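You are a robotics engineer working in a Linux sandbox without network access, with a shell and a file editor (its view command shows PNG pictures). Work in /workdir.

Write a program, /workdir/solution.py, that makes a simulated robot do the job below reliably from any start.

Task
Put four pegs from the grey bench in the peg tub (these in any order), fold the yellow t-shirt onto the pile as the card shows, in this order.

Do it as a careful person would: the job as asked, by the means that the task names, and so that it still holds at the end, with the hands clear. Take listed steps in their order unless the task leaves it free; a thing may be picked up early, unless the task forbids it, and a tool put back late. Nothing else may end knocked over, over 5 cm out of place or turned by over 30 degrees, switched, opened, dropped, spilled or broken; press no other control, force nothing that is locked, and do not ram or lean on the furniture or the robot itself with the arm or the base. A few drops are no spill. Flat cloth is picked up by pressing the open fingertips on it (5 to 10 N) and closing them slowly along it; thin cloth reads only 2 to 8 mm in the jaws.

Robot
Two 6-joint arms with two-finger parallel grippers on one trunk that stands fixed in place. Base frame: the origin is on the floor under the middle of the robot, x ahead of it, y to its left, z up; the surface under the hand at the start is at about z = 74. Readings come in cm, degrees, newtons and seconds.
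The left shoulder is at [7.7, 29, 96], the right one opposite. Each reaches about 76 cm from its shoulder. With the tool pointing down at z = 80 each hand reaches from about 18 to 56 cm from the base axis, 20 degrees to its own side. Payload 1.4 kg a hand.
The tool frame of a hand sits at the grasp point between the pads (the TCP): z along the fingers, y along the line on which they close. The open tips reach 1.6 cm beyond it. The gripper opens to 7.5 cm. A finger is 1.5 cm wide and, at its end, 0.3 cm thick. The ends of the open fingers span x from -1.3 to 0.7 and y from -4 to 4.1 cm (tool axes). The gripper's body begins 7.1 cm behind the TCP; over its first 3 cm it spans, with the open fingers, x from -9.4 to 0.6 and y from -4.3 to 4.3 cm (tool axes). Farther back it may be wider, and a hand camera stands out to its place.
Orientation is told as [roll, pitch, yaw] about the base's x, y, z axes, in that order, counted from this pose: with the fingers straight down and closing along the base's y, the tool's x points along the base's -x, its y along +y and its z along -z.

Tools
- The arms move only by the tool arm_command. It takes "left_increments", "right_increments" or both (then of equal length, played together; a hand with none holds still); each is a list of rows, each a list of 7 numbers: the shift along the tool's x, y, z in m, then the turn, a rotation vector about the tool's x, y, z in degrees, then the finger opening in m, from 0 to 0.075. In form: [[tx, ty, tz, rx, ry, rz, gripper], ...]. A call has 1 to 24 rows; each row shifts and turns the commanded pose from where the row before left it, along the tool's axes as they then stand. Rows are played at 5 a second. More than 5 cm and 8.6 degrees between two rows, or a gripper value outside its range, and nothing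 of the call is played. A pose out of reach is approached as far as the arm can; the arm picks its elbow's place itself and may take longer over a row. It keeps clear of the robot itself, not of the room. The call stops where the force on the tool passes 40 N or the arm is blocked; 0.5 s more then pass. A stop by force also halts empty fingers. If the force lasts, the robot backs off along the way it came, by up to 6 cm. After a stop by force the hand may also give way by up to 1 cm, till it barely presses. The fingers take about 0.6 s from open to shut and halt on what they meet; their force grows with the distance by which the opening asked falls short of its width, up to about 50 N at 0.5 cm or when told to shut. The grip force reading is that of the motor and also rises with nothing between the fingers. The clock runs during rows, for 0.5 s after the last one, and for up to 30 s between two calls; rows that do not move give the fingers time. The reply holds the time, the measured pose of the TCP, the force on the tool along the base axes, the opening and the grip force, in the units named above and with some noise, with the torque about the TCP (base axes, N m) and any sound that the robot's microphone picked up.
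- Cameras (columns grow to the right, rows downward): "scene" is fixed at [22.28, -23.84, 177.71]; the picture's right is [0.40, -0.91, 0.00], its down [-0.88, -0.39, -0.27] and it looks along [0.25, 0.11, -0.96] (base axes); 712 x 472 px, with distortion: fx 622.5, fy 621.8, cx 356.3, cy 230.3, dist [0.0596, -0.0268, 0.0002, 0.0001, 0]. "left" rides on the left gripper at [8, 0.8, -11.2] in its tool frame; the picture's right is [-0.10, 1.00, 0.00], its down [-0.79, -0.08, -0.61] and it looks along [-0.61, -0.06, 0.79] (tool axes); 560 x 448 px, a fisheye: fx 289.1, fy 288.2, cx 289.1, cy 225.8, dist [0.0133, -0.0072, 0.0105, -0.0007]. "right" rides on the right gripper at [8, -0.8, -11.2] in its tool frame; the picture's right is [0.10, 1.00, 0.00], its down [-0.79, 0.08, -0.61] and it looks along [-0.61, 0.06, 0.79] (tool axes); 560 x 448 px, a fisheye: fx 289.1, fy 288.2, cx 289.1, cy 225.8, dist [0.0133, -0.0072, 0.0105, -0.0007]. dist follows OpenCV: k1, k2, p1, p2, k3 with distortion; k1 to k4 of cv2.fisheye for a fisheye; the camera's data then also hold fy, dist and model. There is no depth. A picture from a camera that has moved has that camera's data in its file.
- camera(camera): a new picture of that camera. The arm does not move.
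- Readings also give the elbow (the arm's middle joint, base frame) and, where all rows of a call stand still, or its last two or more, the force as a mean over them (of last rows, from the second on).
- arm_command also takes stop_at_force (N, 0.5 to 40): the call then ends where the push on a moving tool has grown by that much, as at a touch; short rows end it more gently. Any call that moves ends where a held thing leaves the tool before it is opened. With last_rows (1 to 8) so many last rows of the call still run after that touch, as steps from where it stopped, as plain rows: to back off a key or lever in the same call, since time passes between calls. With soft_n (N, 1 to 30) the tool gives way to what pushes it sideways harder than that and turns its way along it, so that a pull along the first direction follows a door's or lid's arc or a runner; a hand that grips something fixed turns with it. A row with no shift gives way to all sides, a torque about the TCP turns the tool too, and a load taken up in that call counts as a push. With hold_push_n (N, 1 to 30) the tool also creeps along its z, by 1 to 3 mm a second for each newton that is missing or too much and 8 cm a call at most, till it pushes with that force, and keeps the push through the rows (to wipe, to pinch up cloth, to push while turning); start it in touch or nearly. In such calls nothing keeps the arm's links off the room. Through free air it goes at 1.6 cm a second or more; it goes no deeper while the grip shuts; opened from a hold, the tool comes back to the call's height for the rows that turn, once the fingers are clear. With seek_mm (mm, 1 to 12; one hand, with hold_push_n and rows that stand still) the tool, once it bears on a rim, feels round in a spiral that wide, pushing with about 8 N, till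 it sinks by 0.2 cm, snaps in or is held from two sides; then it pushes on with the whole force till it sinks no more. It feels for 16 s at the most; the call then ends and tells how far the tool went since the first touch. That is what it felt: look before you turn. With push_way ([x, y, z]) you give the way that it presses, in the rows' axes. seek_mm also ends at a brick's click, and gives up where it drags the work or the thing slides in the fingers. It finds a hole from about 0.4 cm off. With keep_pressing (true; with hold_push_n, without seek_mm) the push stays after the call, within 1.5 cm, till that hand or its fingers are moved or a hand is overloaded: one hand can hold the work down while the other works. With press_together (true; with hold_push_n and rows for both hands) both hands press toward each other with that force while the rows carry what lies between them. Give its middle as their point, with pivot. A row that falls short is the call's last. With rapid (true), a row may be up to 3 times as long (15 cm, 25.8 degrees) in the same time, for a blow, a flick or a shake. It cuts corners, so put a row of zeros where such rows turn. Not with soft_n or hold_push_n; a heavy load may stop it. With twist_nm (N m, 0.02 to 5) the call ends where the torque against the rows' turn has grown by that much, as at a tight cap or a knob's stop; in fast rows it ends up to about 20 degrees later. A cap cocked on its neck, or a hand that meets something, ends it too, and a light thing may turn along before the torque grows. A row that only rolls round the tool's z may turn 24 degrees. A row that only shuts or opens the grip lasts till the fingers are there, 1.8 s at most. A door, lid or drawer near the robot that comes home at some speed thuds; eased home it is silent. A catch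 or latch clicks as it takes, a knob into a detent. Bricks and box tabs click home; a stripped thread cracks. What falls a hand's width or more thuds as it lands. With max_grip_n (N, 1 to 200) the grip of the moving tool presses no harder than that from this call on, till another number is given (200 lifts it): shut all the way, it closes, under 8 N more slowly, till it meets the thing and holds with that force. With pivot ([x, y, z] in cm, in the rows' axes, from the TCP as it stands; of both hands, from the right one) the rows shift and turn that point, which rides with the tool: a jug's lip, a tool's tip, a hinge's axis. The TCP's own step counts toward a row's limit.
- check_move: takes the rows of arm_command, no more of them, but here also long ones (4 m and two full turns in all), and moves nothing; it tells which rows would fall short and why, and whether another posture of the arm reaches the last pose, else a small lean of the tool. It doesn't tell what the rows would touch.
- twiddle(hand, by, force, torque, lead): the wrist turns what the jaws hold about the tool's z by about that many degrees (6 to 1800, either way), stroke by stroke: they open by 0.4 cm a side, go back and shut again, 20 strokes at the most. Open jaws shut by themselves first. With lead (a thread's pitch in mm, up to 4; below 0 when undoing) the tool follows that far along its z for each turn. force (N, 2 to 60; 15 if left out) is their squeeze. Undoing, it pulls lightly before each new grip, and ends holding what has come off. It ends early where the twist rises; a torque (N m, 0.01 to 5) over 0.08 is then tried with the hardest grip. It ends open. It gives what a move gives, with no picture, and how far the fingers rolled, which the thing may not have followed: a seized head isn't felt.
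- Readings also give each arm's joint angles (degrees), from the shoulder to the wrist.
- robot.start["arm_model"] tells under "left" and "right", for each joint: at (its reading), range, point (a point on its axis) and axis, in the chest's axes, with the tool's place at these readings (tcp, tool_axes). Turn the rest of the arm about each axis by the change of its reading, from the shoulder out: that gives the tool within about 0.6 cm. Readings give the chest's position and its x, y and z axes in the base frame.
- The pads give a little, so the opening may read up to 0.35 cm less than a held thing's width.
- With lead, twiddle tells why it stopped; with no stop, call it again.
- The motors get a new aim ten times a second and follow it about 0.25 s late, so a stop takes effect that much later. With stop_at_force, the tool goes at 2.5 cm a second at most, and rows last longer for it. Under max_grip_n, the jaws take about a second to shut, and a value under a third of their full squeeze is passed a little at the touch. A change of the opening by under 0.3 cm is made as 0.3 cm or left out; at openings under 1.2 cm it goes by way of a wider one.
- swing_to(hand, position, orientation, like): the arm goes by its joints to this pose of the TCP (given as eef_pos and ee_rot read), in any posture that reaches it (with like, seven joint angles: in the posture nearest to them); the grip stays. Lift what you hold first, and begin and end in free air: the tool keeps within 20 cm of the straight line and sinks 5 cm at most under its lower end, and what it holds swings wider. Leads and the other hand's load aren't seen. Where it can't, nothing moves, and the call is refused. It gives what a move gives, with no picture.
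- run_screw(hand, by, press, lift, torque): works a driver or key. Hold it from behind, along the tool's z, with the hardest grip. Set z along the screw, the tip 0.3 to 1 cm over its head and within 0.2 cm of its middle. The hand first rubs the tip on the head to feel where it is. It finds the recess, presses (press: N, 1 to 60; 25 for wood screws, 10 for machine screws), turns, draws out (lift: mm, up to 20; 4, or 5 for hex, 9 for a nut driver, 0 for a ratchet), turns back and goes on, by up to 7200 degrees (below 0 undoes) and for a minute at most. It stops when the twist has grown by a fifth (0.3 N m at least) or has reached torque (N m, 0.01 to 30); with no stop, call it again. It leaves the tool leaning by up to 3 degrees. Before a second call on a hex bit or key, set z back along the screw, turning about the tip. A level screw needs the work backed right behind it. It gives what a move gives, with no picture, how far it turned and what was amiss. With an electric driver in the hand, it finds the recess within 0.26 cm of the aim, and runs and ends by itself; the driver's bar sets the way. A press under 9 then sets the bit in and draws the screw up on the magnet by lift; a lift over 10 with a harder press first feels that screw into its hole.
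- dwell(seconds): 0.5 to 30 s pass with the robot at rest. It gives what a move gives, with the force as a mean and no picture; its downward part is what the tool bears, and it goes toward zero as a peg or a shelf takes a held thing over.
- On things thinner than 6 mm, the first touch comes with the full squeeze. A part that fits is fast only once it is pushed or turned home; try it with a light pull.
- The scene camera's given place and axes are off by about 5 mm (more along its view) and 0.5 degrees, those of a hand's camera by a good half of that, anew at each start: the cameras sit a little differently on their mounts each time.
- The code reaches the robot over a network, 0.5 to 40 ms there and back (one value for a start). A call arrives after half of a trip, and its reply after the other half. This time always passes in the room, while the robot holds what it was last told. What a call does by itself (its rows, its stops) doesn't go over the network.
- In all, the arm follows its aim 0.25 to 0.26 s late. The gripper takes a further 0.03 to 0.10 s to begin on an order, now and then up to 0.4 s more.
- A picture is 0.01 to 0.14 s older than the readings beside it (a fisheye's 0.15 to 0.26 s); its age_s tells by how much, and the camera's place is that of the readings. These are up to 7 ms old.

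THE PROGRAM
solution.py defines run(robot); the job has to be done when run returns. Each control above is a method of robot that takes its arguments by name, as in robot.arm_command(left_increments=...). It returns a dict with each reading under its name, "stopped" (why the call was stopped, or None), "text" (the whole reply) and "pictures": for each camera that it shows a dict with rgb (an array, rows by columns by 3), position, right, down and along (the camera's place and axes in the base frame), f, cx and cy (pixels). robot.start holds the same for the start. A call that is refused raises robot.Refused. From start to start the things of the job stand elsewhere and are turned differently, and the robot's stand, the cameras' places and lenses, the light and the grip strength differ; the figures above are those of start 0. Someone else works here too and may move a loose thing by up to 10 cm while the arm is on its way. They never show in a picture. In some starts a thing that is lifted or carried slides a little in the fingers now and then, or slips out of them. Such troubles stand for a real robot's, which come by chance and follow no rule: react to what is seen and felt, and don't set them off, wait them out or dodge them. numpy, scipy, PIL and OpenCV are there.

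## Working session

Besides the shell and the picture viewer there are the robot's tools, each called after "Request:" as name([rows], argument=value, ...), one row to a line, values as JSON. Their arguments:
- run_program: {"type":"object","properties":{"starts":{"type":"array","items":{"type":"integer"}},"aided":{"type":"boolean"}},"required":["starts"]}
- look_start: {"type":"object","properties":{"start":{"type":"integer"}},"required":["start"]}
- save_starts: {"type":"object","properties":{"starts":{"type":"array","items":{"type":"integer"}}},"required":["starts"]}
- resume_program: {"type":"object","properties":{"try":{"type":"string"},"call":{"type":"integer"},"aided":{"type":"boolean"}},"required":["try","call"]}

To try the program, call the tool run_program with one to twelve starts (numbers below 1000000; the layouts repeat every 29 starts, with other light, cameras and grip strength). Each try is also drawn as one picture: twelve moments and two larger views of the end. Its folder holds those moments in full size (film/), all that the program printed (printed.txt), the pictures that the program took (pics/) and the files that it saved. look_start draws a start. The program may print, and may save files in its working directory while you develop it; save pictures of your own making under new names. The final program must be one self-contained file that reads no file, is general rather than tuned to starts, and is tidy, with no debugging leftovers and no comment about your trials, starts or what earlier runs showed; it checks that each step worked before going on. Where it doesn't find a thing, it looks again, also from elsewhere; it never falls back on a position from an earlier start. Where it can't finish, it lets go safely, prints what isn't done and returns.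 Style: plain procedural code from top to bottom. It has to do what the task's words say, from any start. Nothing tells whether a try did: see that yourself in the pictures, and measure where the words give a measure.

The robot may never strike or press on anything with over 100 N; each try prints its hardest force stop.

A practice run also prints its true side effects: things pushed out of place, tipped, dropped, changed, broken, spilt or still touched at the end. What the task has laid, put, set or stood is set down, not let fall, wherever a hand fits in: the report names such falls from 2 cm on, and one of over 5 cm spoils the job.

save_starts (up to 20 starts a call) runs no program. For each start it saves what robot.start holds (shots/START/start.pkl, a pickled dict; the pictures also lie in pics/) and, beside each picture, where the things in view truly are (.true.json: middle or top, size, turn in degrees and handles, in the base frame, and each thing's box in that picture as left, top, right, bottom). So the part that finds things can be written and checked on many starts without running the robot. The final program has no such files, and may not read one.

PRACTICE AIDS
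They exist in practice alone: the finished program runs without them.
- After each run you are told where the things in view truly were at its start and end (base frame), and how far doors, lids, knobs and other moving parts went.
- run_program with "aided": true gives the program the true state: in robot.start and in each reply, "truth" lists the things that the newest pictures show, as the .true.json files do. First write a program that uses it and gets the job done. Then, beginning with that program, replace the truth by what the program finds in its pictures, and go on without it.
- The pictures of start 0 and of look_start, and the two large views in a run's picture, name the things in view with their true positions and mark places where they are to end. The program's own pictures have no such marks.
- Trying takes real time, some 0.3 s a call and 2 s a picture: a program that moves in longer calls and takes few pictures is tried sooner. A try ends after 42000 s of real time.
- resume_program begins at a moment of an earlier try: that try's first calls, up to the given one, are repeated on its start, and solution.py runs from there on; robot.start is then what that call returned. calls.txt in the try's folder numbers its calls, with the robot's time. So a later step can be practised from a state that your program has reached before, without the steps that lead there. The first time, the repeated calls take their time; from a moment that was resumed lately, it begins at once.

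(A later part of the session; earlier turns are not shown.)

```bash
cd /workdir && cat src/b_sight.py src/c_bench.py
```

```text
# ---------------------------------------------------------------- seeing

def frame_of(picture):
    return np.stack([picture["right"], picture["down"], picture["along"]], 1)


def snapshot(hand):
    """A picture from a hand once it has come to rest, with the motor angles at which it was taken."""
    for _ in range(8):
        before = read_pose(hand)[0]
        state["reply"] = state["robot"].dwell(seconds=0.5)
        if norm(read_pose(hand)[0] - before) < 0.08:
            break
    if norm(lag(hand)) > 1.8:
        log("lagging", hand, lag(hand), aim_joints(hand), read_joints(hand))  #dev
        state["adrift"].add(hand)
    reply = state["robot"].camera(camera=hand)
    state["truth"] = reply.get("truth")  #dev
    picture = reply["pictures"][hand]
    place, frame = state["mount"][hand]
    axes = frame_of(picture) @ frame.T
    motors = solve(hand, picture["position"] - axes @ place, axes, limited=False)
    hidden = SHUT_FINGERS if width(hand) < 1.2 else OPEN_FINGERS
    view = dict(picture, hand=hand, motors=motors, hidden=hidden, other=read_joints(OTHER[hand]))
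    state.setdefault("views", []).append(dict(view, rgb=None, truth=state["truth"], ncall=CALLS[0]))  #dev
    return view


def lens(view):
    """Where the camera truly was, and its axes."""
    hand = view["hand"]
    tcp, axes = pose_of(hand, view["motors"] + state["offsets"][hand])
    place, frame = state["mount"][hand]
    return tcp + axes @ place, axes @ frame @ turned(state["skew"][hand])


def pixels(view, points):
    place, frame = lens(view)
    local = (points - place) @ frame
    side = norm(local[..., :2]) + 1e-9
    angle = np.minimum(np.arctan2(side, local[..., 2]), 1.3)
    spread = angle * np.polyval([*view["dist"][::-1], 1], angle ** 2)
    return local[..., :2] * (spread / side)[..., None] * (view["f"], view["fy"]) + (view["cx"], view["cy"])


def clear_field(view):
    """The part of a picture that shows the room and not the robot."""
    clear = np.zeros(view["rgb"].shape[:2], np.uint8)
    cv2.circle(clear, (int(view["cx"]), int(view["cy"])), int(view["f"] * 1.04), 1, -1)
    cv2.fillPoly(clear, [view["hidden"]], 0)
    middles = balls(OTHER[view["hand"]], view["other"])
    for pixel, size in zip(pixels(view, middles), (BALL_RADII + 3) / norm(middles - lens(view)[0])):
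        cv2.circle(clear, tuple(pixel.astype(int).tolist()), int(min(size, 1) * view["f"]), 0, -1)
    return cv2.erode(clear, np.ones((5, 5)), borderValue=0)


def is_grey(colours):
    red, green, blue = np.moveaxis(colours, -1, 0)
    return (abs(red - blue) < 0.11) & (abs(red - green) < 0.075)


def top_view(view, z):
    """A picture laid on the grid at this height, and how well each cell is seen.

    The colours are logarithms, with the bench at zero. Highlights are stretched, as the camera clips them.
    """
    place = lens(view)[0]
    points = at(GRID, z)
    where = pixels(view, points).astype(np.float32)
    colours = cv2.remap(view["rgb"].astype(np.float32), where, None, cv2.INTER_LINEAR)
    colours = np.log(colours + 8 * np.maximum(colours - 244, 0) + 4)
    colours = cv2.GaussianBlur(colours, (0, 0), 0.6) - state["tint"][view["hand"]]
    over_plate = place + (points - place) * (place[2] - PLATE[2]) / (place[2] - z)
    seen = (cv2.remap(clear_field(view), where, None, cv2.INTER_NEAREST) > 0) & ~on_plate(over_plate)
    distance = norm(points - place)
    quality = seen * (place[2] - z) / distance * (30 / np.maximum(distance, 30)) ** 2
    grey = colours[is_grey(colours) & (quality > 0.15), 1]
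    return colours - (np.percentile(grey, 40) if len(grey) else np.log(130)), quality


def mosaic(views, z):
    """One top view made of the best parts of several pictures."""
    colours, quality = top_view(views[0], z)
    for view in views[1:]:
        more, better = top_view(view, z)
        colours = np.where((better > quality)[..., None], more, colours)
        quality = np.maximum(quality, better)
    return colours, quality


def coloured(colours, name):
    red, green, blue = np.moveaxis(colours, -1, 0)
    if name == "red":
        return (red - green > 0.7) & (red - blue > 0.7)
    if name == "yellow":
        return (green - blue > 0.5) & (red > green) & (red - green < 0.6)
    if name == "green":
        return (green - red > 0.25) & (green > blue - 0.05)
    if name == "wood":
        return (red - blue > 0.26) & (red - green < 0.5) & (red > -0.7)
    return is_grey(colours) & (abs(green) < 0.3)


def outline(mask):
    contours = cv2.findContours(mask.astype(np.uint8), cv2.RETR_EXTERNAL, cv2.CHAIN_APPROX_NONE)[0]
    columns, rows = max(contours, key=len)[:, 0].T
    return GRID[rows, columns]


def covered(corners):
    """The cells inside the convex outline of these points."""
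    rows, columns = cell(corners)
    hull = cv2.convexHull(np.stack([columns, rows], 1).astype(np.int32))
    return cv2.fillPoly(np.zeros(GRID_X.shape, np.uint8), [hull], 1) > 0


def box_of(mask):
    """Middle, heading of the long side, length and breadth of the smallest rectangle round a mask."""
    middle, sides, angle = cv2.minAreaRect(outline(mask).astype(np.float32))
    return vec(*middle), angle + 90 * (sides[1] > sides[0]), max(sides) + CELL, min(sides) + CELL


def rim_of(mask, near=0.5, far=2.0):
    """The cells just round a mask."""
    return depth(mask).clip(-far, -near) == depth(mask)


def whole(mask, quality):
    return quality[rim_of(mask, 0, 0.6)].min() > 0.05


def find_tub(view):
    """The middle of the red tub, if this picture shows all of it."""
    colours, quality = top_view(view, TUB_SEEN)
    for patch in patches(closed(coloured(colours, "red") & (quality > 0), 3), 55)[:1]:
        inside = depth(covered(outline(patch)))
        if 4.3 < inside.max() < 7 and whole(patch, quality):
            return GRID[inside > inside.max() - 0.3].mean(0)


def find_sail(view, z=PILE_SEEN):
    """The top shirt of the pile and the middle of the white sail printed on it, if this picture shows the sail."""
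    colours, quality = top_view(view, z)
    for patch in patches(coloured(colours, "green") & (quality > 0), 120):
        top = opened(ndimage.binary_fill_holes(closed(patch, 2.5)), 1)
        sail = (depth(top) > 0.5) & (colours[..., 0] > 0.1) & (abs(colours[..., 0] - colours[..., 2]) < 0.2)
        if top.sum() * CELL ** 2 < 600 and 18 < sail.sum() * CELL ** 2 < 65 and whole(closed(sail, 1), quality):
            return top, GRID[sail].mean(0)


def slab_of(points):
    """Middle and heading of a patch, and how far its length and breadth are off a peg's."""
    spreads, ways = np.linalg.eigh(np.cov(points.T))
    return points.mean(0), heading(ways[:, 1]), abs(np.sqrt(12 * spreads) - (2.0, 7.9))


def find_pegs(view, pairs=False):
    """Middle and heading of each peg that lies on the bench in this picture: by itself, or else against another."""
    colours, quality = top_view(view, PEG_SEEN)
    pegs = []
    cloth = depth(state["shirt"] if pairs else opened(coloured(colours, "yellow"), 1.2)) > -0.5
    for patch in patches(closed(coloured(colours, "wood") & ~cloth & (quality > 0), 0.4), 26 if pairs else 6):
        if patch.sum() * CELL ** 2 > (55 if pairs else 26) or not whole(patch, quality):
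            continue
        points = GRID[patch]
        slabs = [slab_of(points)]
        if pairs:
            along = points @ unit(np.arange(0, 180, 10)).T
            halves = [half for share in (44, 50, 56) for half in (along > np.percentile(along, share, axis=0)).T]
            slabs = min(([slab_of(points[half]), slab_of(points[~half])] for half in halves),
                        key=lambda pair: norm(np.r_[pair[0][2], pair[1][2]]))
        bare = (is_grey(colours) | cloth & (not pairs))[rim_of(patch)].mean()
        if bare > (0.75 if pairs else 0.55) and all((off < (1.3, 1.6)).all() for _, _, off in slabs):
            pegs += [(middle, angle) for middle, angle, _ in slabs]
    return pegs


def viewpoint(hand, target, height, roll=0.0, least_tilt=0.0):
    """A posture with the TCP at this height whose camera has the target in its clear field."""
    facing = bearing(hand, target)
    axes = tool(facing + roll, np.arange(least_tilt, 71, 5.0), facing)
    sight, place = axes @ vec(-0.2, 0, 0.98), axes @ state["mount"][hand][0]
    joints = solve(hand, at(target, BENCH) - sight * (BENCH - height - place[:, 2:]) / sight[:, 2:] - place, axes)
    joints = joints[leeway(hand, joints) > 2]
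    return joints[0] if len(joints) else None


def look_from(hand, joints):
    travel({hand: joints}, opening=0, rest=2)
    return snapshot(hand)


# ---------------------------------------------------------------- getting to know the bench and the arms

def learn_tint(views):
    """Take the bench round the tub and the shirt for grey."""
    found = []
    for view in views:
        colours, quality = top_view(view, BENCH)
        for patch in patches((coloured(colours, "red") | coloured(colours, "yellow")) & (quality > 0.12), 50):
            found.append(np.median(colours[rim_of(patch, 2, 8) & (quality > 0)], 0))
    found = [tint - tint[1] for tint in found if abs(tint - tint[1]).max() < 0.27]
    if found:
        state["tint"][views[0]["hand"]] += np.median(found, 0)
    return bool(found)


def sight_lines(views):
    """Match the pegs, the tub and the sail between pictures: their places, and each picture's rays to them."""
    sightings = []
    for view in views:
        tub, sail = find_tub(view), find_sail(view)
        points = [at(middle, PEG_SEEN) for middle, _ in find_pegs(view)]
        points += [] if tub is None else [at(tub, TUB_SEEN)]
        sightings.append((view, np.reshape(points, (-1, 3)), None if sail is None else at(sail[1], PILE_SEEN)))
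    sails = [sail for _, _, sail in sightings if sail is not None]
    counts = np.array([len(points) for _, points, _ in sightings])
    if (counts > 1).sum() < 4 or not sails:
        raise Trouble("the pegs, the tub and the pile were not seen well enough")
    marks = sightings[np.where(counts > 5, 0, counts).argmax()][1]
    lines = []
    for view, points, sail in sightings:
        matches = [] if sail is None else [(sail, len(marks))]
        if len(points) > 1:
            shifts = (marks[:, None] - points).reshape(-1, 3) * (1, 1, 0)
            misses = norm((marks[:, None] - points - shifts[:, None, None]) * (1, 1, 9))
            misses = misses[(misses.min(1).clip(0, 3).sum(1) + 0.1 * norm(shifts)).argmin()]
            matches += [(point, miss.argmin()) for point, miss in zip(points, misses.T) if miss.min() < 2.5]
        if matches:
            place, frame = lens(view)
            lines.append((view, (np.array([m[0] for m in matches]) - place) @ frame, [m[1] for m in matches]))
    return np.vstack([marks, np.median(sails, 0)]), lines


def calibrate(views):
    """Find the errors of the joints and cameras that make all pictures agree; give the sail's place."""
    marks, lines = sight_lines(views)
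    blur = np.where(marks[:, 2] == TUB_SEEN, 0.018, 0.008)
    usual = np.r_[0, TUCKED]

    def misfit(guess):
        for hand, errors in zip(HANDS, guess[:18].reshape(2, 9)):
            state["offsets"][hand], state["skew"][hand] = errors[:6].copy(), errors[6:].copy()
        places = guess[18:].reshape(-1, 3)
        misses = [guess[:18] / np.tile([2.5] * 6 + [0.5, 0.2, 0.2], 2),
                  (places - marks)[:, 2] / np.where(marks[:, 2] == PEG_SEEN, 0.02, 0.5)]
        misses += [(pose_of(hand, usual + state["offsets"][hand])[0] - pose_of(hand, usual)[0]) / 0.7 for hand in HANDS]
        for view, rays, which in lines:
            place, frame = lens(view)
            rays = rays @ frame.T
            miss = place + rays * (places[which, 2:] - place[2]) / rays[:, 2:] - places[which]
            miss = miss[:, :2] / (blur[which] * norm(rays) ** 2 / -rays[:, 2])[:, None]
            misses.append((miss / (1 + norm(miss)[:, None] ** 2 / 6) ** 0.4).ravel())
        return np.concatenate(misses)

    fit = optimize.least_squares(misfit, np.r_[np.zeros(18), marks.ravel()], max_nfev=40)
    log("calibrated", len(lines), np.median(abs(misfit(fit.x))), fit.x[:18], fit.x[-3:])  #dev
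    misfit(fit.x)
    for hand in HANDS:
        state["straightest"][hand] += 1.4 * np.clip(state["offsets"][hand][1:4].sum(), 0, 9)
    return fit.x[-3:]


def learn_bench(views):
    """Map where the bench is, and how high the card stands on it."""
    colours, quality = mosaic(views, BENCH)
    bare = (coloured(colours, "bench") | coloured(colours, "yellow")) & (quality > 0.02)
    bare = patches(closed(opened(closed(bare, 0.3), 1.5), 3), 1000)
    if not bare:
        raise Trouble("the bench was not made out")
    state["card"] = np.zeros(GRID_X.shape)
    printed = is_grey(colours) & (abs(colours[..., 1]) > 0.3) & (quality > 0.02) & (norm(GRID) > 45)
    shirts = closed(opened(coloured(colours, "yellow") | coloured(colours, "green"), 2.5), 3)
    for card in patches(closed(opened(closed(printed & (depth(shirts) < -1.5), 2.5), 3), 8), 300)[:1]:
        inward = heading(GRID[card].mean(0)) + np.arange(-25, 46)
        front = np.percentile(GRID[card][::5] @ unit(inward).T, 0.5, axis=0) + np.arange(-1, 8, CELL)[:, None]
        feet = placed(np.stack(choices(0, np.arange(-90, 90)), 1), front[..., None] * unit(inward), inward)
        behind, before = (card[cell(feet + side * unit(inward)[:, None])].sum(-1) for side in (0.6, -0.6))
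        row, column = np.unravel_index((behind - before).argmax(), front.shape)
        behind = GRID @ unit(inward[column]) - front[row, column]
        state["card"] = np.clip(CARD_SLOPE * behind, 0, 28) * (depth(card) > -2)
    state["bench"] = ndimage.binary_fill_holes(bare[0]) & (state["card"] == 0)


def find_pile(view):
    """Middle and collar's heading, length and breadth of the pile's top shirt, if this picture shows its full size.

    The points of its collar stand out beyond the outline that is found.
    """
    found = find_sail(view, state["pile_top"])
    if found:
        middle, angle, length, breadth = box_of(found[0])
        log("pile", middle, angle, length, breadth)  #dev
        if 20 < length < 23.5 and 16.6 < breadth < 19.5:
            angle = wrap(angle + 180 * ((found[1] - middle) @ unit(angle) > 0))
            return np.r_[middle + 0.3 * unit(angle), angle, length, breadth]


def map_things(clothes=1):
    """Bring the maps of heights, with or without the clothes, and of the bench's free places up to date."""
    middle, (angle, length, breadth) = state["pile"][:2], state["pile"][2:]
    along, across = (abs((GRID - middle) @ unit(angle + turn)) for turn in (0, 90))
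    pile = (along < length / 2 + 1) & (across < breadth / 2 + 1)
    tub = norm(GRID - state["tub"]) < TUB_RADIUS + 0.5
    set_heights(BENCH + np.max([state["card"], tub * TUB_HEIGHT, clothes * pile * (state["pile_top"] - BENCH),
                                clothes * state["shirt"] * state["heap"]], 0))
    state["free_of_tub"] = depth(state["bench"] & ~pile)
    state["free"] = depth(state["bench"] & ~pile & ~tub)
    state["obstacles"] = -depth(pile | (state["card"] > 0))


def sweep(hand, facings):
    """Pictures of the bench from a near and a far place in each of these directions."""
    park(OTHER[hand])
    stands = [tilted(hand, at(BASE[hand][:2] + far * unit(facing), z), tool(facing, tilt))
              for facing in facings for far, z, tilt in ((25, 103, 6), (46, 101, 20))]
    return [look_from(hand, joints) for joints in stands if leeway(hand, joints) > 0]


def views_of(hand, target, stands):
    """Pictures of a place, taken one at a time from each (height, roll, tilt) that the hand can take."""
    park(OTHER[hand])
    for stand in stands:
        joints = viewpoint(hand, target, *stand)
        if joints is not None:
            yield look_from(hand, joints)


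def nearest_hand(xy):
    return min(HANDS, key=lambda hand: norm(xy - BASE[hand][:2]))


def seek(hand, find, place, what):
    """Look at a place, from elsewhere if need be, till this finder sees its thing."""
    for view in views_of(hand, place, ((96, 0, 0), (104, 0, 0), (98, 50, 0), (98, -50, 0), (112, 0, 20))):
        found = find(view)
        if found is not None:
            return found
    raise Trouble(f"{what} was not found")


def sails_in(views):
    return [found[1] for found in map(find_sail, views) if found]


def get_to_know():
    """Survey the bench, calibrate the arms, find the tub, the pile and the shirt; give the pictures taken."""
    views = []
    for hand, facings, more in (("right", (-50, -5, 40), (70,)), ("left", (5, -40), (45, -70))):
        seen = sweep(hand, facings)
        if not learn_tint(seen):
            seen += sweep(hand, more)
            if not learn_tint(seen):
                raise Trouble("the bench was not found")
        views += seen
    sails = sails_in(views)
    if not sails or min(sail[0] for sail in sails) < 25:
        views += sweep("right", (-90,))
        sails = sails_in(views)
    pegs = [middle for view in views for middle, _ in find_pegs(view)]
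    if not sails or not pegs:
        raise Trouble("the pile and the pegs were not both found")

    stands = ((100, 0, 0), (90, 70, 0), (100, 50, 15), (108, 0, 30), (100, -50, 15), (90, -70, 0), (88, 0, 20))
    close = []
    for hand in HANDS:
        close += views_of(hand, np.median(pegs, 0), stands)
        learn_tint([view for view in views + close if view["hand"] == hand])
    over_pile = list(views_of(nearest_hand(sails[0]), np.median(sails, 0), stands))
    sail = calibrate(views + close + over_pile)
    learn_bench(views)

    colours, quality = mosaic(views, BENCH + 2)
    near_bench = (depth(closed(state["bench"], 12)) > 0) & (state["card"] == 0) & (quality > 0.05)
    tub, shirt = (patches(coloured(colours, name) & near_bench, 50) for name in ("red", "yellow"))
    if not tub or not shirt:
        raise Trouble("the tub and the shirt were not both found")
    place = GRID[tub[0]].mean(0)
    state["bench"] |= (depth(tub[0]) > -4) & (state["card"] == 0)
    state.update(shirt=shirt[0], heap=6, pile_top=sail[2])
    piles = [pile for pile in map(find_pile, over_pile) if pile is not None]
    state["pile"] = np.median(piles, 0) if piles else seek(nearest_hand(sail[:2]), find_pile, sail[:2], "the pile")
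    state["tub"] = seek(nearest_hand(place), find_tub, place, "the tub")
    map_things()
    return views + close
```

```bash
cd /workdir && cat src/d_pegs.py; cat dev/hooks.py; cat dev/mk.sh; cat dev/seq.py; ls runs 2>/dev/null | tail -5; ls
```

```text
# ---------------------------------------------------------------- the pegs and their tub

def drop_ways(hand, held, axes, yaw, count, shift=(0, 1.1), solver=tilted):
    """Postures over the tub and in it that lay the peg level, for grips with the TCP this far from under the peg."""
    facing = bearing(hand, state["tub"])
    spot = at(placed(vec(shift) * (1, (-1) ** count), state["tub"], facing)[0], BENCH + (1.7 if count else 0.8))
    spin = turned(UP * (facing - yaw)[..., None])
    tcp = spot + (spin @ held[..., None])[..., 0]
    return np.stack([solver(hand, tcp + height * UP, spin @ axes) for height in (5, 0)], -2)


def grip_places(pegs):
    """The three best places for the pads on the first of these pegs, clear of the others, and their costs."""
    (peg, angle), *others = pegs
    shift, aside = choices((0, 1.3, -1.3, 2.4, -2.4), (0, 0.7, -0.7))
    pads = placed(np.stack([shift, aside], 1), peg, angle)
    cost = 6 * abs(shift) + 15 * abs(aside)
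    tips = placed(np.stack(choices((-0.7, 0.7), (-2, 2)), 1), pads, angle)
    for other in others:
        spine = placed(np.stack(choices(np.linspace(-3.2, 3.2, 9), 0), 1), *other)
        cost += 40 * short_of(norm(tips[:, :, None] - spine).min((1, 2)), 1.6)
    best = np.argsort(cost)[:3]
    return pads[best], cost[best]


def plan_peg(hand, pegs, count):
    """The cost of the best grip on the first peg, postures over and at it, the opening, and the grip for drop_ways."""
    peg, angle = pegs[0]
    flip, twist, lean, side, which = choices((0, 180), (0, 15, -15, 30, -30, 45, -45), np.arange(-48, 49, 4),
                                             (0, 10, -10, 20, -20), range(3))
    pads, cost = (values[which.astype(int)] for values in grip_places(pegs))
    yaw = angle + flip + twist
    axes = turned(at(unit(yaw), 0) * side[:, None]) @ tool(yaw, lean)
    opening = PEG_OPENING + 0.05 * abs(twist)
    tcp = at(pads - axes[:, :2, 2], BENCH + 0.3 + tip_drop(axes, opening))
    held = tcp - at(peg + ((pads - peg) @ unit(angle + 90))[:, None] * unit(angle + 90), BENCH)
    ways = np.concatenate([np.stack([solve(hand, tcp + height * UP, axes) for height in (4, 0)], 1),
                           drop_ways(hand, held, axes, yaw, count, solver=solve)], 1)
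    on_cloth = np.max([depth(state["shirt"])[cell(pads + way * unit(yaw + 90))] for way in (-2, 2)], 0)
    cost += 0.6 * abs(twist) + 0.3 * abs(lean) + 1.2 * abs(side) + 10 * np.clip(on_cloth + 1, 0, 2)
    cost += 15 * short_of(headroom(hand, ways).min(1), 0.5) + 0.5 * short_of(ways[..., 2], 45).max(1)
    best = np.nan_to_num(cost, nan=np.inf).argmin()
    return np.nan_to_num(cost[best], nan=np.inf), ways[best, :2], opening[best], (held[best], axes[best], yaw[best])


def pegs_near(place):
    """A finder for the peg that lies at a place, followed by the others in view."""
    def find(view):
        pegs = sorted(find_pegs(view) + find_pegs(view, pairs=True), key=lambda peg: norm(peg[0] - place))
        return pegs if pegs and norm(pegs[0][0] - place) < 3 else None
    return find


def stow_peg(peg, count):
    """Take the peg that was seen here and lay it in the tub, which holds so many already."""
    hand = min(HANDS, key=lambda hand: plan_peg(hand, [peg], count)[0] - 20 * (hand == state.get("peg_hand")))
    state["peg_hand"] = hand
    pegs = seek(hand, pegs_near(peg[0]), peg[0], "a peg")
    cost, (over, down), opening, held = plan_peg(hand, pegs, count)
    log("peg", hand, *pegs[0], cost, [t["centre"] for t in true("peg") if norm(t["centre"][:2] - peg[0]) < 3])  #dev
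    if cost > 190:
        raise Trouble("a peg is out of reach")
    travel({hand: over}, opening=opening)
    move({hand: [down]}, step=2, rest=1)
    grip([hand], 0)
    if width(hand) < 1.0:
        grip([hand], opening)
        press({hand: shifted(hand, down, -1.1 * UP)}, 0.9)
        down = shifted(hand, aim_joints(hand), UP)
        move({hand: [down]})
        grip([hand], 0)
    log("took", width(hand), lag(hand))  #dev
    if not 1.0 < width(hand) < 3.6:
        raise Trouble("a peg was missed")
    move({hand: [over]})
    try:
        state["tub"] = seek(hand, find_tub, state["tub"], "the tub")
        log("tub", state["tub"], width(hand), [t["centre"] for t in true("peg tub")])  #dev
        map_things()
        above, inside = drop_ways(hand, *held, count)
        if width(hand) < 1.0 or np.isnan([above, inside]).any():
            raise Trouble("a peg could not be brought to the tub")
        travel({hand: above})
    except Trouble:
        if width(hand) > 1.0:
            travel({hand: over})
            move({hand: [down]}, step=2)
        raise
    for shift in ((0, -1.1), (-1.2, 0), (1.2, 0), (0, 2.2), None):
        move({hand: [inside]}, step=2, rest=2)
        log("drop", lag(hand))  #dev
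        if lag(hand)[2] < 1.2 or shift is None:
            break
        ways = drop_ways(hand, *held, count, shift)
        if not np.isnan(ways).any():
            move({hand: [above]}, {hand: ways[:1]})
            above, inside = ways
    grip([hand], width(hand) + 0.9, rest=1)
    move({hand: [above]}, step=3)


def loose_pegs(views, pairs=False, times=2):
    """The pegs that these pictures show on the bench at least so many times, those seen most often first."""
    seen = [peg for view in views for peg in find_pegs(view, pairs) if state["free_of_tub"][cell(peg[0])] > -1]
    pegs = []
    while seen:
        groups = [[other for other in seen if norm(other[0] - peg[0]) < 2] for peg in seen]
        best = max(range(len(seen)), key=lambda k: len(groups[k]))
        if len(groups[best]) >= times:
            pegs.append(seen[best])
        seen = [peg for peg in seen if norm(peg[0] - seen[best][0]) >= 2]
    return pegs


def stow_pegs(views):
    """Put the pegs in the tub, and look again till none is left on the bench."""
    count = 0
    for again in range(6):
        pegs = loose_pegs(views)
        if count < PEGS and not pegs:
            pegs = loose_pegs(views, pairs=True) or loose_pegs(views, times=1)
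        log("pegs", count, *[peg[0] for peg in pegs])  #dev
        if count >= PEGS and not pegs:
            return
        count = min(count, max(PEGS - len(pegs), 0))
        for peg in pegs:
            try:
                stow_peg(peg, count)
                count += 1
            except Trouble as trouble:
                log("trouble", trouble)  #dev
                let_go()
        tub = state["tub"]
        views = sweep("left", (25, -10, -45)) + sweep("right", (50, 15, -20) if again % 2 else (35, 0))
        views += views_of(nearest_hand(tub), tub, ((100, 0, 0), (100, 60, 0)))
    raise Trouble("not all four pegs are in the tub")


def plan_slide(hand, goal):
    """Postures that hold the tub by its rim on its way to this place: on the bench, just off it, and over it."""
    round_by, flip, side, lean = choices(np.arange(0, 360, 15), (90, -90), (0, 10, 20), np.arange(-48, 49, 6))
    axes = turned(at(unit(round_by + 90), 0) * side[:, None]) @ tool(round_by + flip, lean)
    rim = at((TUB_RADIUS - 0.3) * unit(round_by), BENCH + TUB_HEIGHT - 1.2) - 0.5 * axes[..., 2]
    tcp = at(np.linspace(state["tub"], goal, 5), 0) + rim[:, None]
    ways = np.stack([solve(hand, tcp + height * UP, axes[:, None]) for height in (0, 0.7, 5)], 1)
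    able = ~np.isnan(ways).any((1, 2, 3))
    cost = (0.5 * abs(lean) + abs(side - 6) + np.clip(40 - ways[..., 2], 0, None).max((1, 2)))[able]
    cost[headroom(hand, ways[able]).min((1, 2)) < 0.3] = np.inf
    return ways[able][cost.argmin()] if np.isfinite(cost).any() else None


def slide_tub(goals, costs):
    """Take the tub by its rim to the cheapest of these places that it can go to."""
    room = np.minimum(state["free_of_tub"], -depth(state["shirt"]))[cell(np.linspace(state["tub"], goals, 12, axis=1))]
    clear = room.min(1) > min(room[0, 0], TUB_RADIUS + 1) - 1
    options = [(costs[k] + 0.1 * far, hand, goals[k]) for k in np.flatnonzero(clear) for hand in HANDS
               for far in [max(norm(place - BASE[hand][:2]) for place in (goals[k], state["tub"]))] if far < 71]
    for _, hand, goal in sorted(options, key=lambda option: option[0])[:40]:
        if plan_slide(hand, goal) is not None:
            state["tub"] = seek(hand, find_tub, state["tub"], "the tub")
            ways = plan_slide(hand, goal)
            if ways is not None:
                break
    else:
        raise Trouble("the tub has no free way")
    down, carried, over = ways
    travel({hand: over[0]}, opening=3.2)
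    move({hand: down[:1]}, step=2, rest=1)
    grip([hand], 0, rest=2, max_grip_n=20)
    log("rim", hand, width(hand), state["tub"], goal, down[0])  #dev
    try:
        move({hand: carried[:1]}, {hand: carried[1:]}, {hand: [(down[-1] + carried[-1]) / 2]}, step=2.5, rest=1)
    finally:
        grip([hand], 2, rest=1, max_grip_n=200)
        state["tub"] = state["tub"] + (aim_point(hand) - pose_of(hand, down[0])[0])[:2]
        rise([hand], 6)
        map_things()
        state["tub"] = seek(hand, find_tub, state["tub"], "the tub")
        map_things()


def clear_tub_from(area):
    """Set the tub aside, away from the pile, if it stands near this area."""
    away = -depth(area)
    far = np.min([norm(GRID - BASE[hand][:2]) for hand in HANDS], 0)
    cost = 0.1 * norm(GRID - state["home"]) - 0.15 * norm(GRID - state["pile"][:2]) - np.minimum(away, 20)
    cost += 0.6 * short_of(-far, -60) + 2 * short_of(-far, -67) + short_of(far, 28) + 1.5 * short_of(away, TUB_RADIUS + 6)
    goals = GRID[::4, ::4][state["free_of_tub"][::4, ::4] > TUB_RADIUS + 1.5]
    for _ in range(2):
        better = goals[cost[cell(goals)] < cost[cell(state["tub"])] - 3]
        if away[cell(state["tub"])] > TUB_RADIUS + 7 or not len(better):
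            return
        try:
            slide_tub(better, cost[cell(better)])
        except Trouble as trouble:
            log("trouble", trouble)  #dev
            return


def put_tub_back():
    goals = np.vstack([state["home"], GRID[::8, ::8][state["free_of_tub"][::8, ::8] > TUB_RADIUS + 1]])
    for attempt in range(5):
        state["tub"] = seek(nearest_hand(state["tub"]), find_tub, state["tub"], "the tub")
        off = norm(state["tub"] - state["home"])
        if off < 2.5 + 0.5 * attempt:
            return
        better = goals[norm(goals - state["home"]) < off - 1]
        slide_tub(better, norm(better - state["home"]))
    raise Trouble("the tub is not back in its place")


import time, pickle, zlib, traceback
T0 = time.time()
CALLS = [0]
LIMIT = 8400


def log(*a):
    with open('log.txt', 'a') as f:
        print(f"{CALLS[0]}:{state['reply'].get('time', 0):.0f}/{time.time()-T0:.0f}", *[str(np.round(x, 1).tolist()).replace(', ', ',') if isinstance(x, (np.ndarray, np.floating, float)) else x for x in a], file=f)


def true(name):
    return [t for t in state.get('truth') or state['reply'].get('truth') or [] if t['name'] == name]


def keep(colours):
    state['kept'] = n = state.get('kept', 0) + 1
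    t = (true('yellow t-shirt') or [{}])[0]
    log('seen', n, 'area', int(state['shirt'].sum() * CELL ** 2), t.get('lies_open'), t.get('top_z'))
    with open(f'top{n:02d}.pkl', 'wb') as f:
        f.write(zlib.compress(pickle.dumps((np.clip(np.exp(colours) * 130, 0, 255).astype(np.uint8), state['shirt'], t, CALLS[0]))))


def checkpoint(name):
    log('checkpoint', name)
    with open(f'ck_{name}.pkl', 'wb') as f:
        f.write(zlib.compress(pickle.dumps({k: (v.astype(np.float16) if k == 'card' else v) for k, v in state.items() if k not in ('robot', 'reply', 'views', 'heights', 'free', 'free_of_tub', 'obstacles')})))


class Counted:
    def __init__(s, robot): s.r = robot; s.start = robot.start; s.Refused = robot.Refused
    def __getattr__(s, name):
        def call(**k):
            CALLS[0] += 1
            if time.time() - T0 > LIMIT: raise TimeoutError
            return getattr(s.r, name)(**k)
        return call


def tell(tag):
    log(tag, *[(n[7:11], np.round(t['centre'], 1).tolist(), t.get('yaw'), t.get('top_z'), t.get('corners')) for n in ('folded green t-shirt', 'folded blue t-shirt', 'yellow t-shirt') for t in true(n)])
#!/bin/bash
# mk.sh [extra dev files...] : src/*.py + hooks + extras -> solution.py
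cd /workdir; cat src/*.py dev/hooks.py $(for e in "$@"; do echo dev/$e.py; done) > solution.py; python3 -c "import ast;ast.parse(open('solution.py').read())"; date
"""seq.py run starts: one token per lay"""
import sys,re
for st in sys.argv[2:]:
    t=open(f'/workdir/runs/{sys.argv[1]}_start{st}/log.txt').read().split('checkpoint pegs')[-1]; out=f'== {st}'
    for l in t.split('\n'):
        m=re.match(r'(\d+):\d+/(\d+) (\S+) ?(.*)',l)
        if not m: continue
        k,s=m[3],m[4]; w=s.split()
        if k=='seen': out+=f' | {w[0]}:a{w[2]}'; T=m[2]
        elif k=='strip': out+=' S'+w[0][0]
        elif k=='pair': out+=' P'
        elif k=='known': out+=' K'+''.join(c for c in s[:12] if c.isdigit())
        elif k=='taut': out+=f' t{float(w[0]):.0f}'+('H' if w[1]=='True' else '')
        elif k=='shut': out+=' ('+','.join(x.lstrip('0') for x in w)+')'
        elif k=='face': out+=' up' if w[1]=='True' else ' dn'
        elif k=='trouble': out+=' !'+s[:28]
        elif k=='checkpoint': out+=' #'+s
        elif k=='neat': out+=' neat'+s
        elif k=='STOP': out+=' STOP'
    print(out,'T',T)
043_start218
043_start220
043_start224
043_start225
043_start227
dev
pics
runs
shots
solution.py
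src
start0
tmp
```

```bash
cd /workdir && cp -r src tmp/src_043 && python3 dev/seq.py 043 203 204 205 210 212 213 215 218 220 224 225 227; python3 dev/stk.py 043 203 215
```

```text
== 203 | 1:a316 Sr (.3) | 2:a401 Sr (.3) | 3:a448 P (.4,.5) t50 | 4:a829 P (.4,.4) t44 | 5:a877 dn (.3,.6) t31H | 6:a1194 #flat (.2) | 7:a1063 (.4) | 8:a947 (.3) | 9:a742 (.6) | 10:a635 #sides (.5,.2) | 11:a340 #hem neat[20.0,18.9] 0.0 89.7 #docked (.9,.6) | 12:a388 neat[22.4,19.0] 0.5 91.4 #pile | 13:a399 | 14:a401 | 15:a403 | 16:a257 T 4144
== 204 | 1:a305 Sr (.2) | 2:a406 Sr (.4) | 3:a507 P (.4,.6) t43 | 4:a598 P (.2,.5) t39 | 5:a452 P (.2,.6) t42 | 6:a261 Sr (.5) | 7:a498 Sr (.3) | 8:a535 P (.3,.5) t41 | 9:a475 P (.7,.2) t34 | 10:a716 P (.8,.2) t42 | 11:a499 P (.5,.2) t31 | 12:a901 Sl (.3) | 13:a457 Sr (.3) | 14:a492 P (.3,.4) t46 | 15:a883 P (.6,.3) t46 | 16:a892 dn (.3,.2) t26H | 17:a1199 Sr (.3) | 18:a460 P (.4,.4) t50 | 19:a754 P (.4,.5) t43 | 20:a889 dn (.4,.2) t29H | 21:a1191 K23 (.5,.7) t40 | 22:a1095 dn STOP !stopped in row 10 (left hand STOP !letting go stopped in row 1  | 23:a1094 Sl (.4) | 24:a443 Sr (.5) | 25:a664 P (.5,.7) T 8300
== 205 | 1:a306 Sr (.2) | 2:a493 Sr (.7) Sr (.3) | 3:a486 P (.4,.4) t38 | 4:a616 P (.7,.4) t32 | 5:a710 P (.4,.6) t48 | 6:a914 dn (.0,.3) (.5,.3) t29H | 7:a1369 Sr (.2) | 8:a512 P (.6,.6) t50 | 9:a707 P (.4,.6) t42 | 10:a912 dn (.2,.2) t29H | 11:a1285 #flat (.0) (.3) | 12:a1120 (.4) | 13:a1001 (.2) | 14:a850 (.3) | 15:a672 #sides (.2,.2) | 16:a361 #hem neat[21.2,18.8] 0.4 90.8 #docked (.5,.5) | 17:a359 neat[20.7,19.1] 0.8 90.7 #pile | 18:a360 | 19:a357 T 5960
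== 210 | 1:a311 Sl (.2) | 2:a490 Sl (.4) | 3:a653 P (.3,.4) t50 | 4:a915 P (.4,.3) t45 | 5:a947 dn (.4,.1) (.4,.4) t28H !the hands cannot take the cl Sr | 6:a515 P (.3,.2) t48 STOP | 7:a760 P (.4,.5) t38 | 8:a501 P (.2,.6) t39 | 9:a402 P (.4,.7) t32 | 10:a299 Sl (.3) | 11:a558 Sr (.5) | 12:a486 Sl (.3) | 13:a501 P (.6,.5) t45 | 14:a639 P (.5,.6) t33 | 15:a494 P (.4,.4) t45 | 16:a300 Sl (.3) | 17:a525 P (.3,.3) t48 | 18:a889 P (.3,.4) t44 | 19:a929 dn (.5,.2) t29H !the hands cannot take the cl Sl | 20:a575 P (.6,.4) t46 | 21:a537 P (.5,.5) t32 | 22:a515 P (.4,.4) t44 STOP | 23:a442 Sl (.4) T 8282
== 212 | 1:a305 Sr (.2) | 2:a448 Sr (.7) Sr (.2) | 3:a553 P (.4,.4) t48 | 4:a552 P (.2,.7) t36 | 5:a717 dn P (.4,.8) t45 | 6:a485 P (.3,.7) t39 | 7:a463 Sl (.2) | 8:a610 Sr (.5) | 9:a468 P (.2,.6) t43 | 10:a694 P (.3,.4) t40 | 11:a513 P (.2,.8) t40 | 12:a437 P (.3,.4) t44 | 13:a258 Sr (.0) (.3) | 14:a596 P (.4,.4) t45 | 15:a986 P (.3,.4) t47 | 16:a649 P (.3,.5) t42 | 17:a743 dn (.6,.6) t29H | 18:a1328 Sr (.3) | 19:a563 P (.6,.3) t46 | 20:a734 P (.3,.7) t44 | 21:a947 dn (.4,.5) t27H | 22:a1295 #flat (.3) | 23:a1143 (.4) | 24:a997 (.3) T 8372
== 213 | 1:a306 Sr (.2) | 2:a509 Sr (.3) | 3:a662 P (.3,.4) t49 | 4:a959 P (.4,.3) t44 | 5:a980 dn (.5,.3) t30H | 6:a1231 #flat (.3) | 7:a1087 (.2) | 8:a929 (.2) | 9:a818 (.2) STOP | 10:a745 #sides (.2,.3) | 11:a433 #hem neat[22.0,21.8] 0.4 90.1 | 12:a450 Sl (.6) | 13:a452 Sl (.5) | 14:a472 P (.6,.5) t49 | 15:a801 P (.4,.6) t44 | 16:a888 dn (.3,.2) t30H | 17:a1157 K23 (.4,.8) t36 | 18:a982 dn (.3,.4) t30H | 19:a1239 #flat (.4) | 20:a1120 (.5) | 21:a942 (.2) | 22:a809 (.3) | 23:a672 #sides (.2,.3) | 24:a387 #hem neat[21.7,19.8] 0.4 90.2 #docked (.6,.6) | 25:a392 neat[22.0,19.9] 0.6 89.5 #pile | 26:a390 | 27:a390 | 28:a352 T 6754
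== 215 | 1:a299 Sr (.2) | 2:a453 Sr (.2) | 3:a465 P (.3,.5) t44 | 4:a783 P (.3,.4) t38 | 5:a870 dn (.5,.3) t27H | 6:a1294 #flat (.2) | 7:a1141 (.2) | 8:a983 (.3) | 9:a788 (.5) | 10:a648 #sides (.3,.2) | 11:a325 #hem neat[19.5,17.8] 0.1 94.2 #docked (.7,.5) | 12:a344 neat[21.9,18.9] 0.2 83.2 #pile | 13:a347 | 14:a327 T 3861
== 218 | 1:a309 Sr (.2) | 2:a477 Sr (.7) Sr (.5) | 3:a508 P (.3,.6) t47 | 4:a462 P (.3,.5) t44 | 5:a1049 dn (.3,.3) t30H | 6:a1217 #flat (.3) | 7:a1101 (.4) | 8:a985 (.2) | 9:a831 (.3) | 10:a703 #sides (.3,.3) | 11:a316 #hem neat[19.7,19.2] 0.5 83.9 | 12:a315 Sr (.4) | 13:a351 Sr (.7) Sl (.0) (.4) | 14:a346 Sl (.3) | 15:a446 P (.4,.6) t41 | 16:a762 P (.4,.5) t38 | 17:a716 P (.4,.7) STOP !stopped in row 2 (right hand Sl | 18:a567 P (.4,.5) t42 | 19:a509 P (.6,.3) t33 | 20:a854 dn P (.3,.3) t50 | 21:a730 P (.4,.3) t47 | 22:a943 dn (.2,.3) t31H | 23:a1278 Sr (.3) | 24:a556 P (.4,.4) t49 | 25:a801 P (.3,.4) t43 T 8142
== 220 | 1:a311 Sr (.2) | 2:a442 Sr (.8) Sr (.3) | 3:a576 P (.4,.6) t42 | 4:a695 P (.2,.7) t37 | 5:a618 P (.2,.4) t41 | 6:a401 P (.3,.6) t33 | 7:a304 Sl (.2) | 8:a506 Sl (.3) | 9:a589 P (.6,.4) t39 | 10:a759 dn P (.3,.2) t42 | 11:a608 dn (.3,.2) t27H | 12:a879 P (.1,.2) t43 | 13:a687 P (.6,.6) t35 | 14:a640 P (.3,.6) t42 | 15:a803 P (.3,.3) t30H | 16:a1128 K23 (.2,.3) t48 | 17:a904 P (.3,.3) t32H | 18:a1244 Sr (.0) (.3) | 19:a554 P (.4,.3) t50 | 20:a849 P (.4,.4) t44 | 21:a915 dn (.2,.5) t29H | 22:a1192 Sr (.3) | 23:a501 P (.5,.6) t48 T 8074
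== 224 | 1:a304 Sr (.3) | 2:a425 Sr (.4) | 3:a499 P (.3,.3) t47 | 4:a919 P (.4,.2) t48 | 5:a983 P (.3,.5) t48 | 6:a568 P (.3,.5) t42 | 7:a638 P (.3,.2) t31H | 8:a1174 K23 (.5,.5) t31 | 9:a959 dn (.2,.4) t31H | 10:a1326 #flat (.3) | 11:a1142 (.3) | 12:a981 (.3) | 13:a774 (.3) | 14:a642 #sides (.2,.2) STOP | 15:a358 #hem neat[22.7,22.3] 1.0 71.0 | 16:a345 Sr (.6) | 17:a444 Sr (.3) | 18:a426 P (.3,.7) t47 | 19:a967 P (.3,.3) t44 | 20:a890 dn (.3,.4) t31H | 21:a1308 #flat (.3) | 22:a1143 (.6) | 23:a995 (.3) | 24:a805 (.4) | 25:a678 #sides (.3,.0) (.3,.2) STOP !a move fell short STOP !letting go a move fell short STOP !letting go a move fell short STOP !letting go a move fell short STOP !letting go a move fell short | 26:a385 Sr (.6) | 27:a496 Sr (.4) | 28:a561 Sr (.6) | 29:a570 P (.7,.2) t49 | 30:a924 P (.4,.3) t42 | 31:a900 P (.4,.5) T 8354
== 225 | 1:a315 Sr (.2) | 2:a452 Sr (.4) | 3:a530 P (.4,.8) t45 | 4:a825 P (.3,.6) t37 | 5:a909 dn (.4,.5) t31H | 6:a1330 #flat (.3) | 7:a1177 (.2) STOP STOP !a move fell short | 8:a1011 Sr (.4) | 9:a610 Sr (.4) | 10:a528 P (.6,.5) t44 | 11:a684 P (.7,.3) t35 | 12:a1229 dn K21 (.3,.2) t51 | 13:a737 P (.8,.3) t46 | 14:a941 dn (.6,.6) t32H | 15:a1365 #flat (.2) | 16:a1196 (.3) | 17:a1058 (.2) | 18:a885 (.3) | 19:a729 #sides (.3,.2) | 20:a382 #hem neat[22.3,19.0] 0.4 90.0 STOP #docked (.6,.6) | 21:a402 neat[22.0,20.8] 0.4 88.2 #pile | 22:a398 STOP !stopped in row 5 (right hand | 23:a402 | 24:a436 T 6459
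== 227 | 1:a303 Sr (.2) | 2:a493 Sr (.4) | 3:a481 P (.3,.5) t47 | 4:a840 P (.4,.2) t44 | 5:a992 dn (.4,.2) t31H | 6:a1283 #flat (.0) (.3) | 7:a1119 (.2) | 8:a1026 (.2) | 9:a846 (.2) | 10:a696 #sides (.4,.3) | 11:a365 #hem neat[21.0,19.5] -0.1 89.2 #docked (.5,.6) | 12:a391 neat[21.9,19.9] 0.6 89.7 #pile | 13:a395 | 14:a394 | 15:a380 T 3959
== 203
    489:763/3324 dock [46.0,-33.5] 20.0 75.2 5.5 40
    492:776/3337 dragged right [63.2,-69.8] [-6.9,14.4] 20.0 [1.1,-1.2,0.7]
  slid g[58.6, -59.8] -5 blue[ 3.  -8.4] -13
    499:786/3349 dragged right [59.7,-59.2] [-7.5,14.1] 20.0 [0.3,-0.7,0.2]
  slid g[52.8, -47.3] 8 blue[  5.3 -17.2] -19
    508:797/3363 dragged right [53.7,-46.8] [-8.0,13.9] 11.9 [0.4,-1.8,0.3]
  slid g[45.7, -35.1] 13 blue[  5.4 -18.7] -19
    525:825/3817 laid [-0.0,-0.5,0.5] [-0.0,-0.1,0.1] 0.8 0.6
  stack g[45.7, -35.1] 13 blue[  5.4 -18.7] -19 c[-1.7  0.4] N[11.2  0.6]z77.4 top81.3 [11.  -9.2] [9.1 9.5] [-12.1   7.6] [-10.9  -9. ]
    539:850/3983 off [-0.5,-0.2] 6.8 True
    542:858/4012 pushed right [27.4,48.5,96.5,40.4,111.4,-75.6] 279.0 [48.8,-44.5,9.0] [-0.0,-0.2,-0.0]
  stack g[47.6, -45.3] 4 blue[ 7.8 -8.3] -7 c[-1.6  0. ] N[11.3  0.7]z78.3 top82.9 [11.5 -8.9] [8.9 9.6] [-12.3   6.9] [-10.7  -9.6]
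    550:868/4025 pile now [49.2,-44.6,6.0,20.9,17.5]
    553:876/4051 pushed right [12.4,50.6,92.1,39.9,111.9,-83.1] 276.0 [50.5,-56.6,6.0] [-0.0,-0.2,0.0]
  stack g[48.5, -57.3] 1 blue[ 8.  -0.5] -4 c[-1.6  0. ] N[11.3  0.6]z78.3 top82.9 [11.5 -8.9] [9.  9.5] [-12.3   6.9] [-10.7  -9.5]
    561:887/4060 pile now [50.3,-56.7,3.0,20.9,17.5]
    564:895/4083 pushed right [-4.0,52.8,87.5,36.8,111.8,-97.6] 267.5 [50.4,-67.7,-2.5] [-0.0,-0.2,0.3]
  stack g[48.4, -68.5] -7 blue[ 7.9 -0.8] -3 c[-1.6  0. ] N[11.3  0.7]z78.3 top82.9 [9.  9.6] [-12.2   7. ] [-10.7  -9.6] [11.5 -8.9]
    572:905/4096 pile now [50.3,-68.0,-4.5,20.9,17.5]
    575:912/4127 pushed right [-60.8,43.1,108.0,-0.9,53.2,-46.2] -11.5 [64.1,-70.0,-11.5] [-0.2,-0.3,0.3]
    580:918/4144 pile now [62.4,-70.6,-11.5,20.9,17.5]
== 215
    506:796/3111 dock [48.8,-31.5] 20.0 52.5 3.9 40
    509:808/3125 dragged right [57.8,-56.6] [-5.4,15.0] 20.0 [1.0,-1.0,0.7]
  slid g[53.8, -44.2] 16 blue[ 0.5 -7.6] -12
    517:818/3137 dragged right [54.5,-42.9] [-6.6,13.0] 1.9 [1.7,-2.6,0.9]
  slid g[47.7, -32.0] 17 blue[  1.6 -10.5] -9
    534:846/3523 laid [0.0,-0.3,0.5] [0.3,0.1,0.5] 0.6 0.5
  stack g[47.6, -32.1] 16 blue[  1.9 -10.4] -8 c[-1.   0.6] N[10.4  0.8]z79.1 top82.2 [ 9.2 -9.7] [9.2 7.8] [-11.1   8.7] [-9.8 -7.3]
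    545:867/3733 off [-0.9,-0.0] 6.7 True
    548:876/3785 pushed right [31.7,48.6,96.3,40.1,111.4,-76.5] 296.2 [53.8,-44.1,26.2] [-0.1,-0.0,0.0]
  stack g[53.1, -44.9] 22 blue[ 0.3 -1. ] -8 c[-1.1 -0.1] N[10.2  0.1]z79.6 top82.2 [ 9.5 -9.9] [9.3 7.5] [-11.1   8.3] [-10.1  -8. ]
    556:886/3798 pile now [54.3,-44.1,25.2,21.1,17.7]
    559:895/3843 pushed right [11.6,46.8,100.0,27.8,111.4,-104.6] 274.2 [57.9,-57.6,4.2] [0.0,-0.0,0.4]
  stack g[57.8, -58.9] 1 blue[-0.1 -0.3] -3 c[-1.3 -0.5] N[10.  0.]z79.6 top82.2 [  9.5 -10. ] [8.8 7.3] [-11.6   7.6] [-10.2  -8.5]
    570:907/3861 pile now [58.4,-57.9,3.2,21.1,17.7]
```

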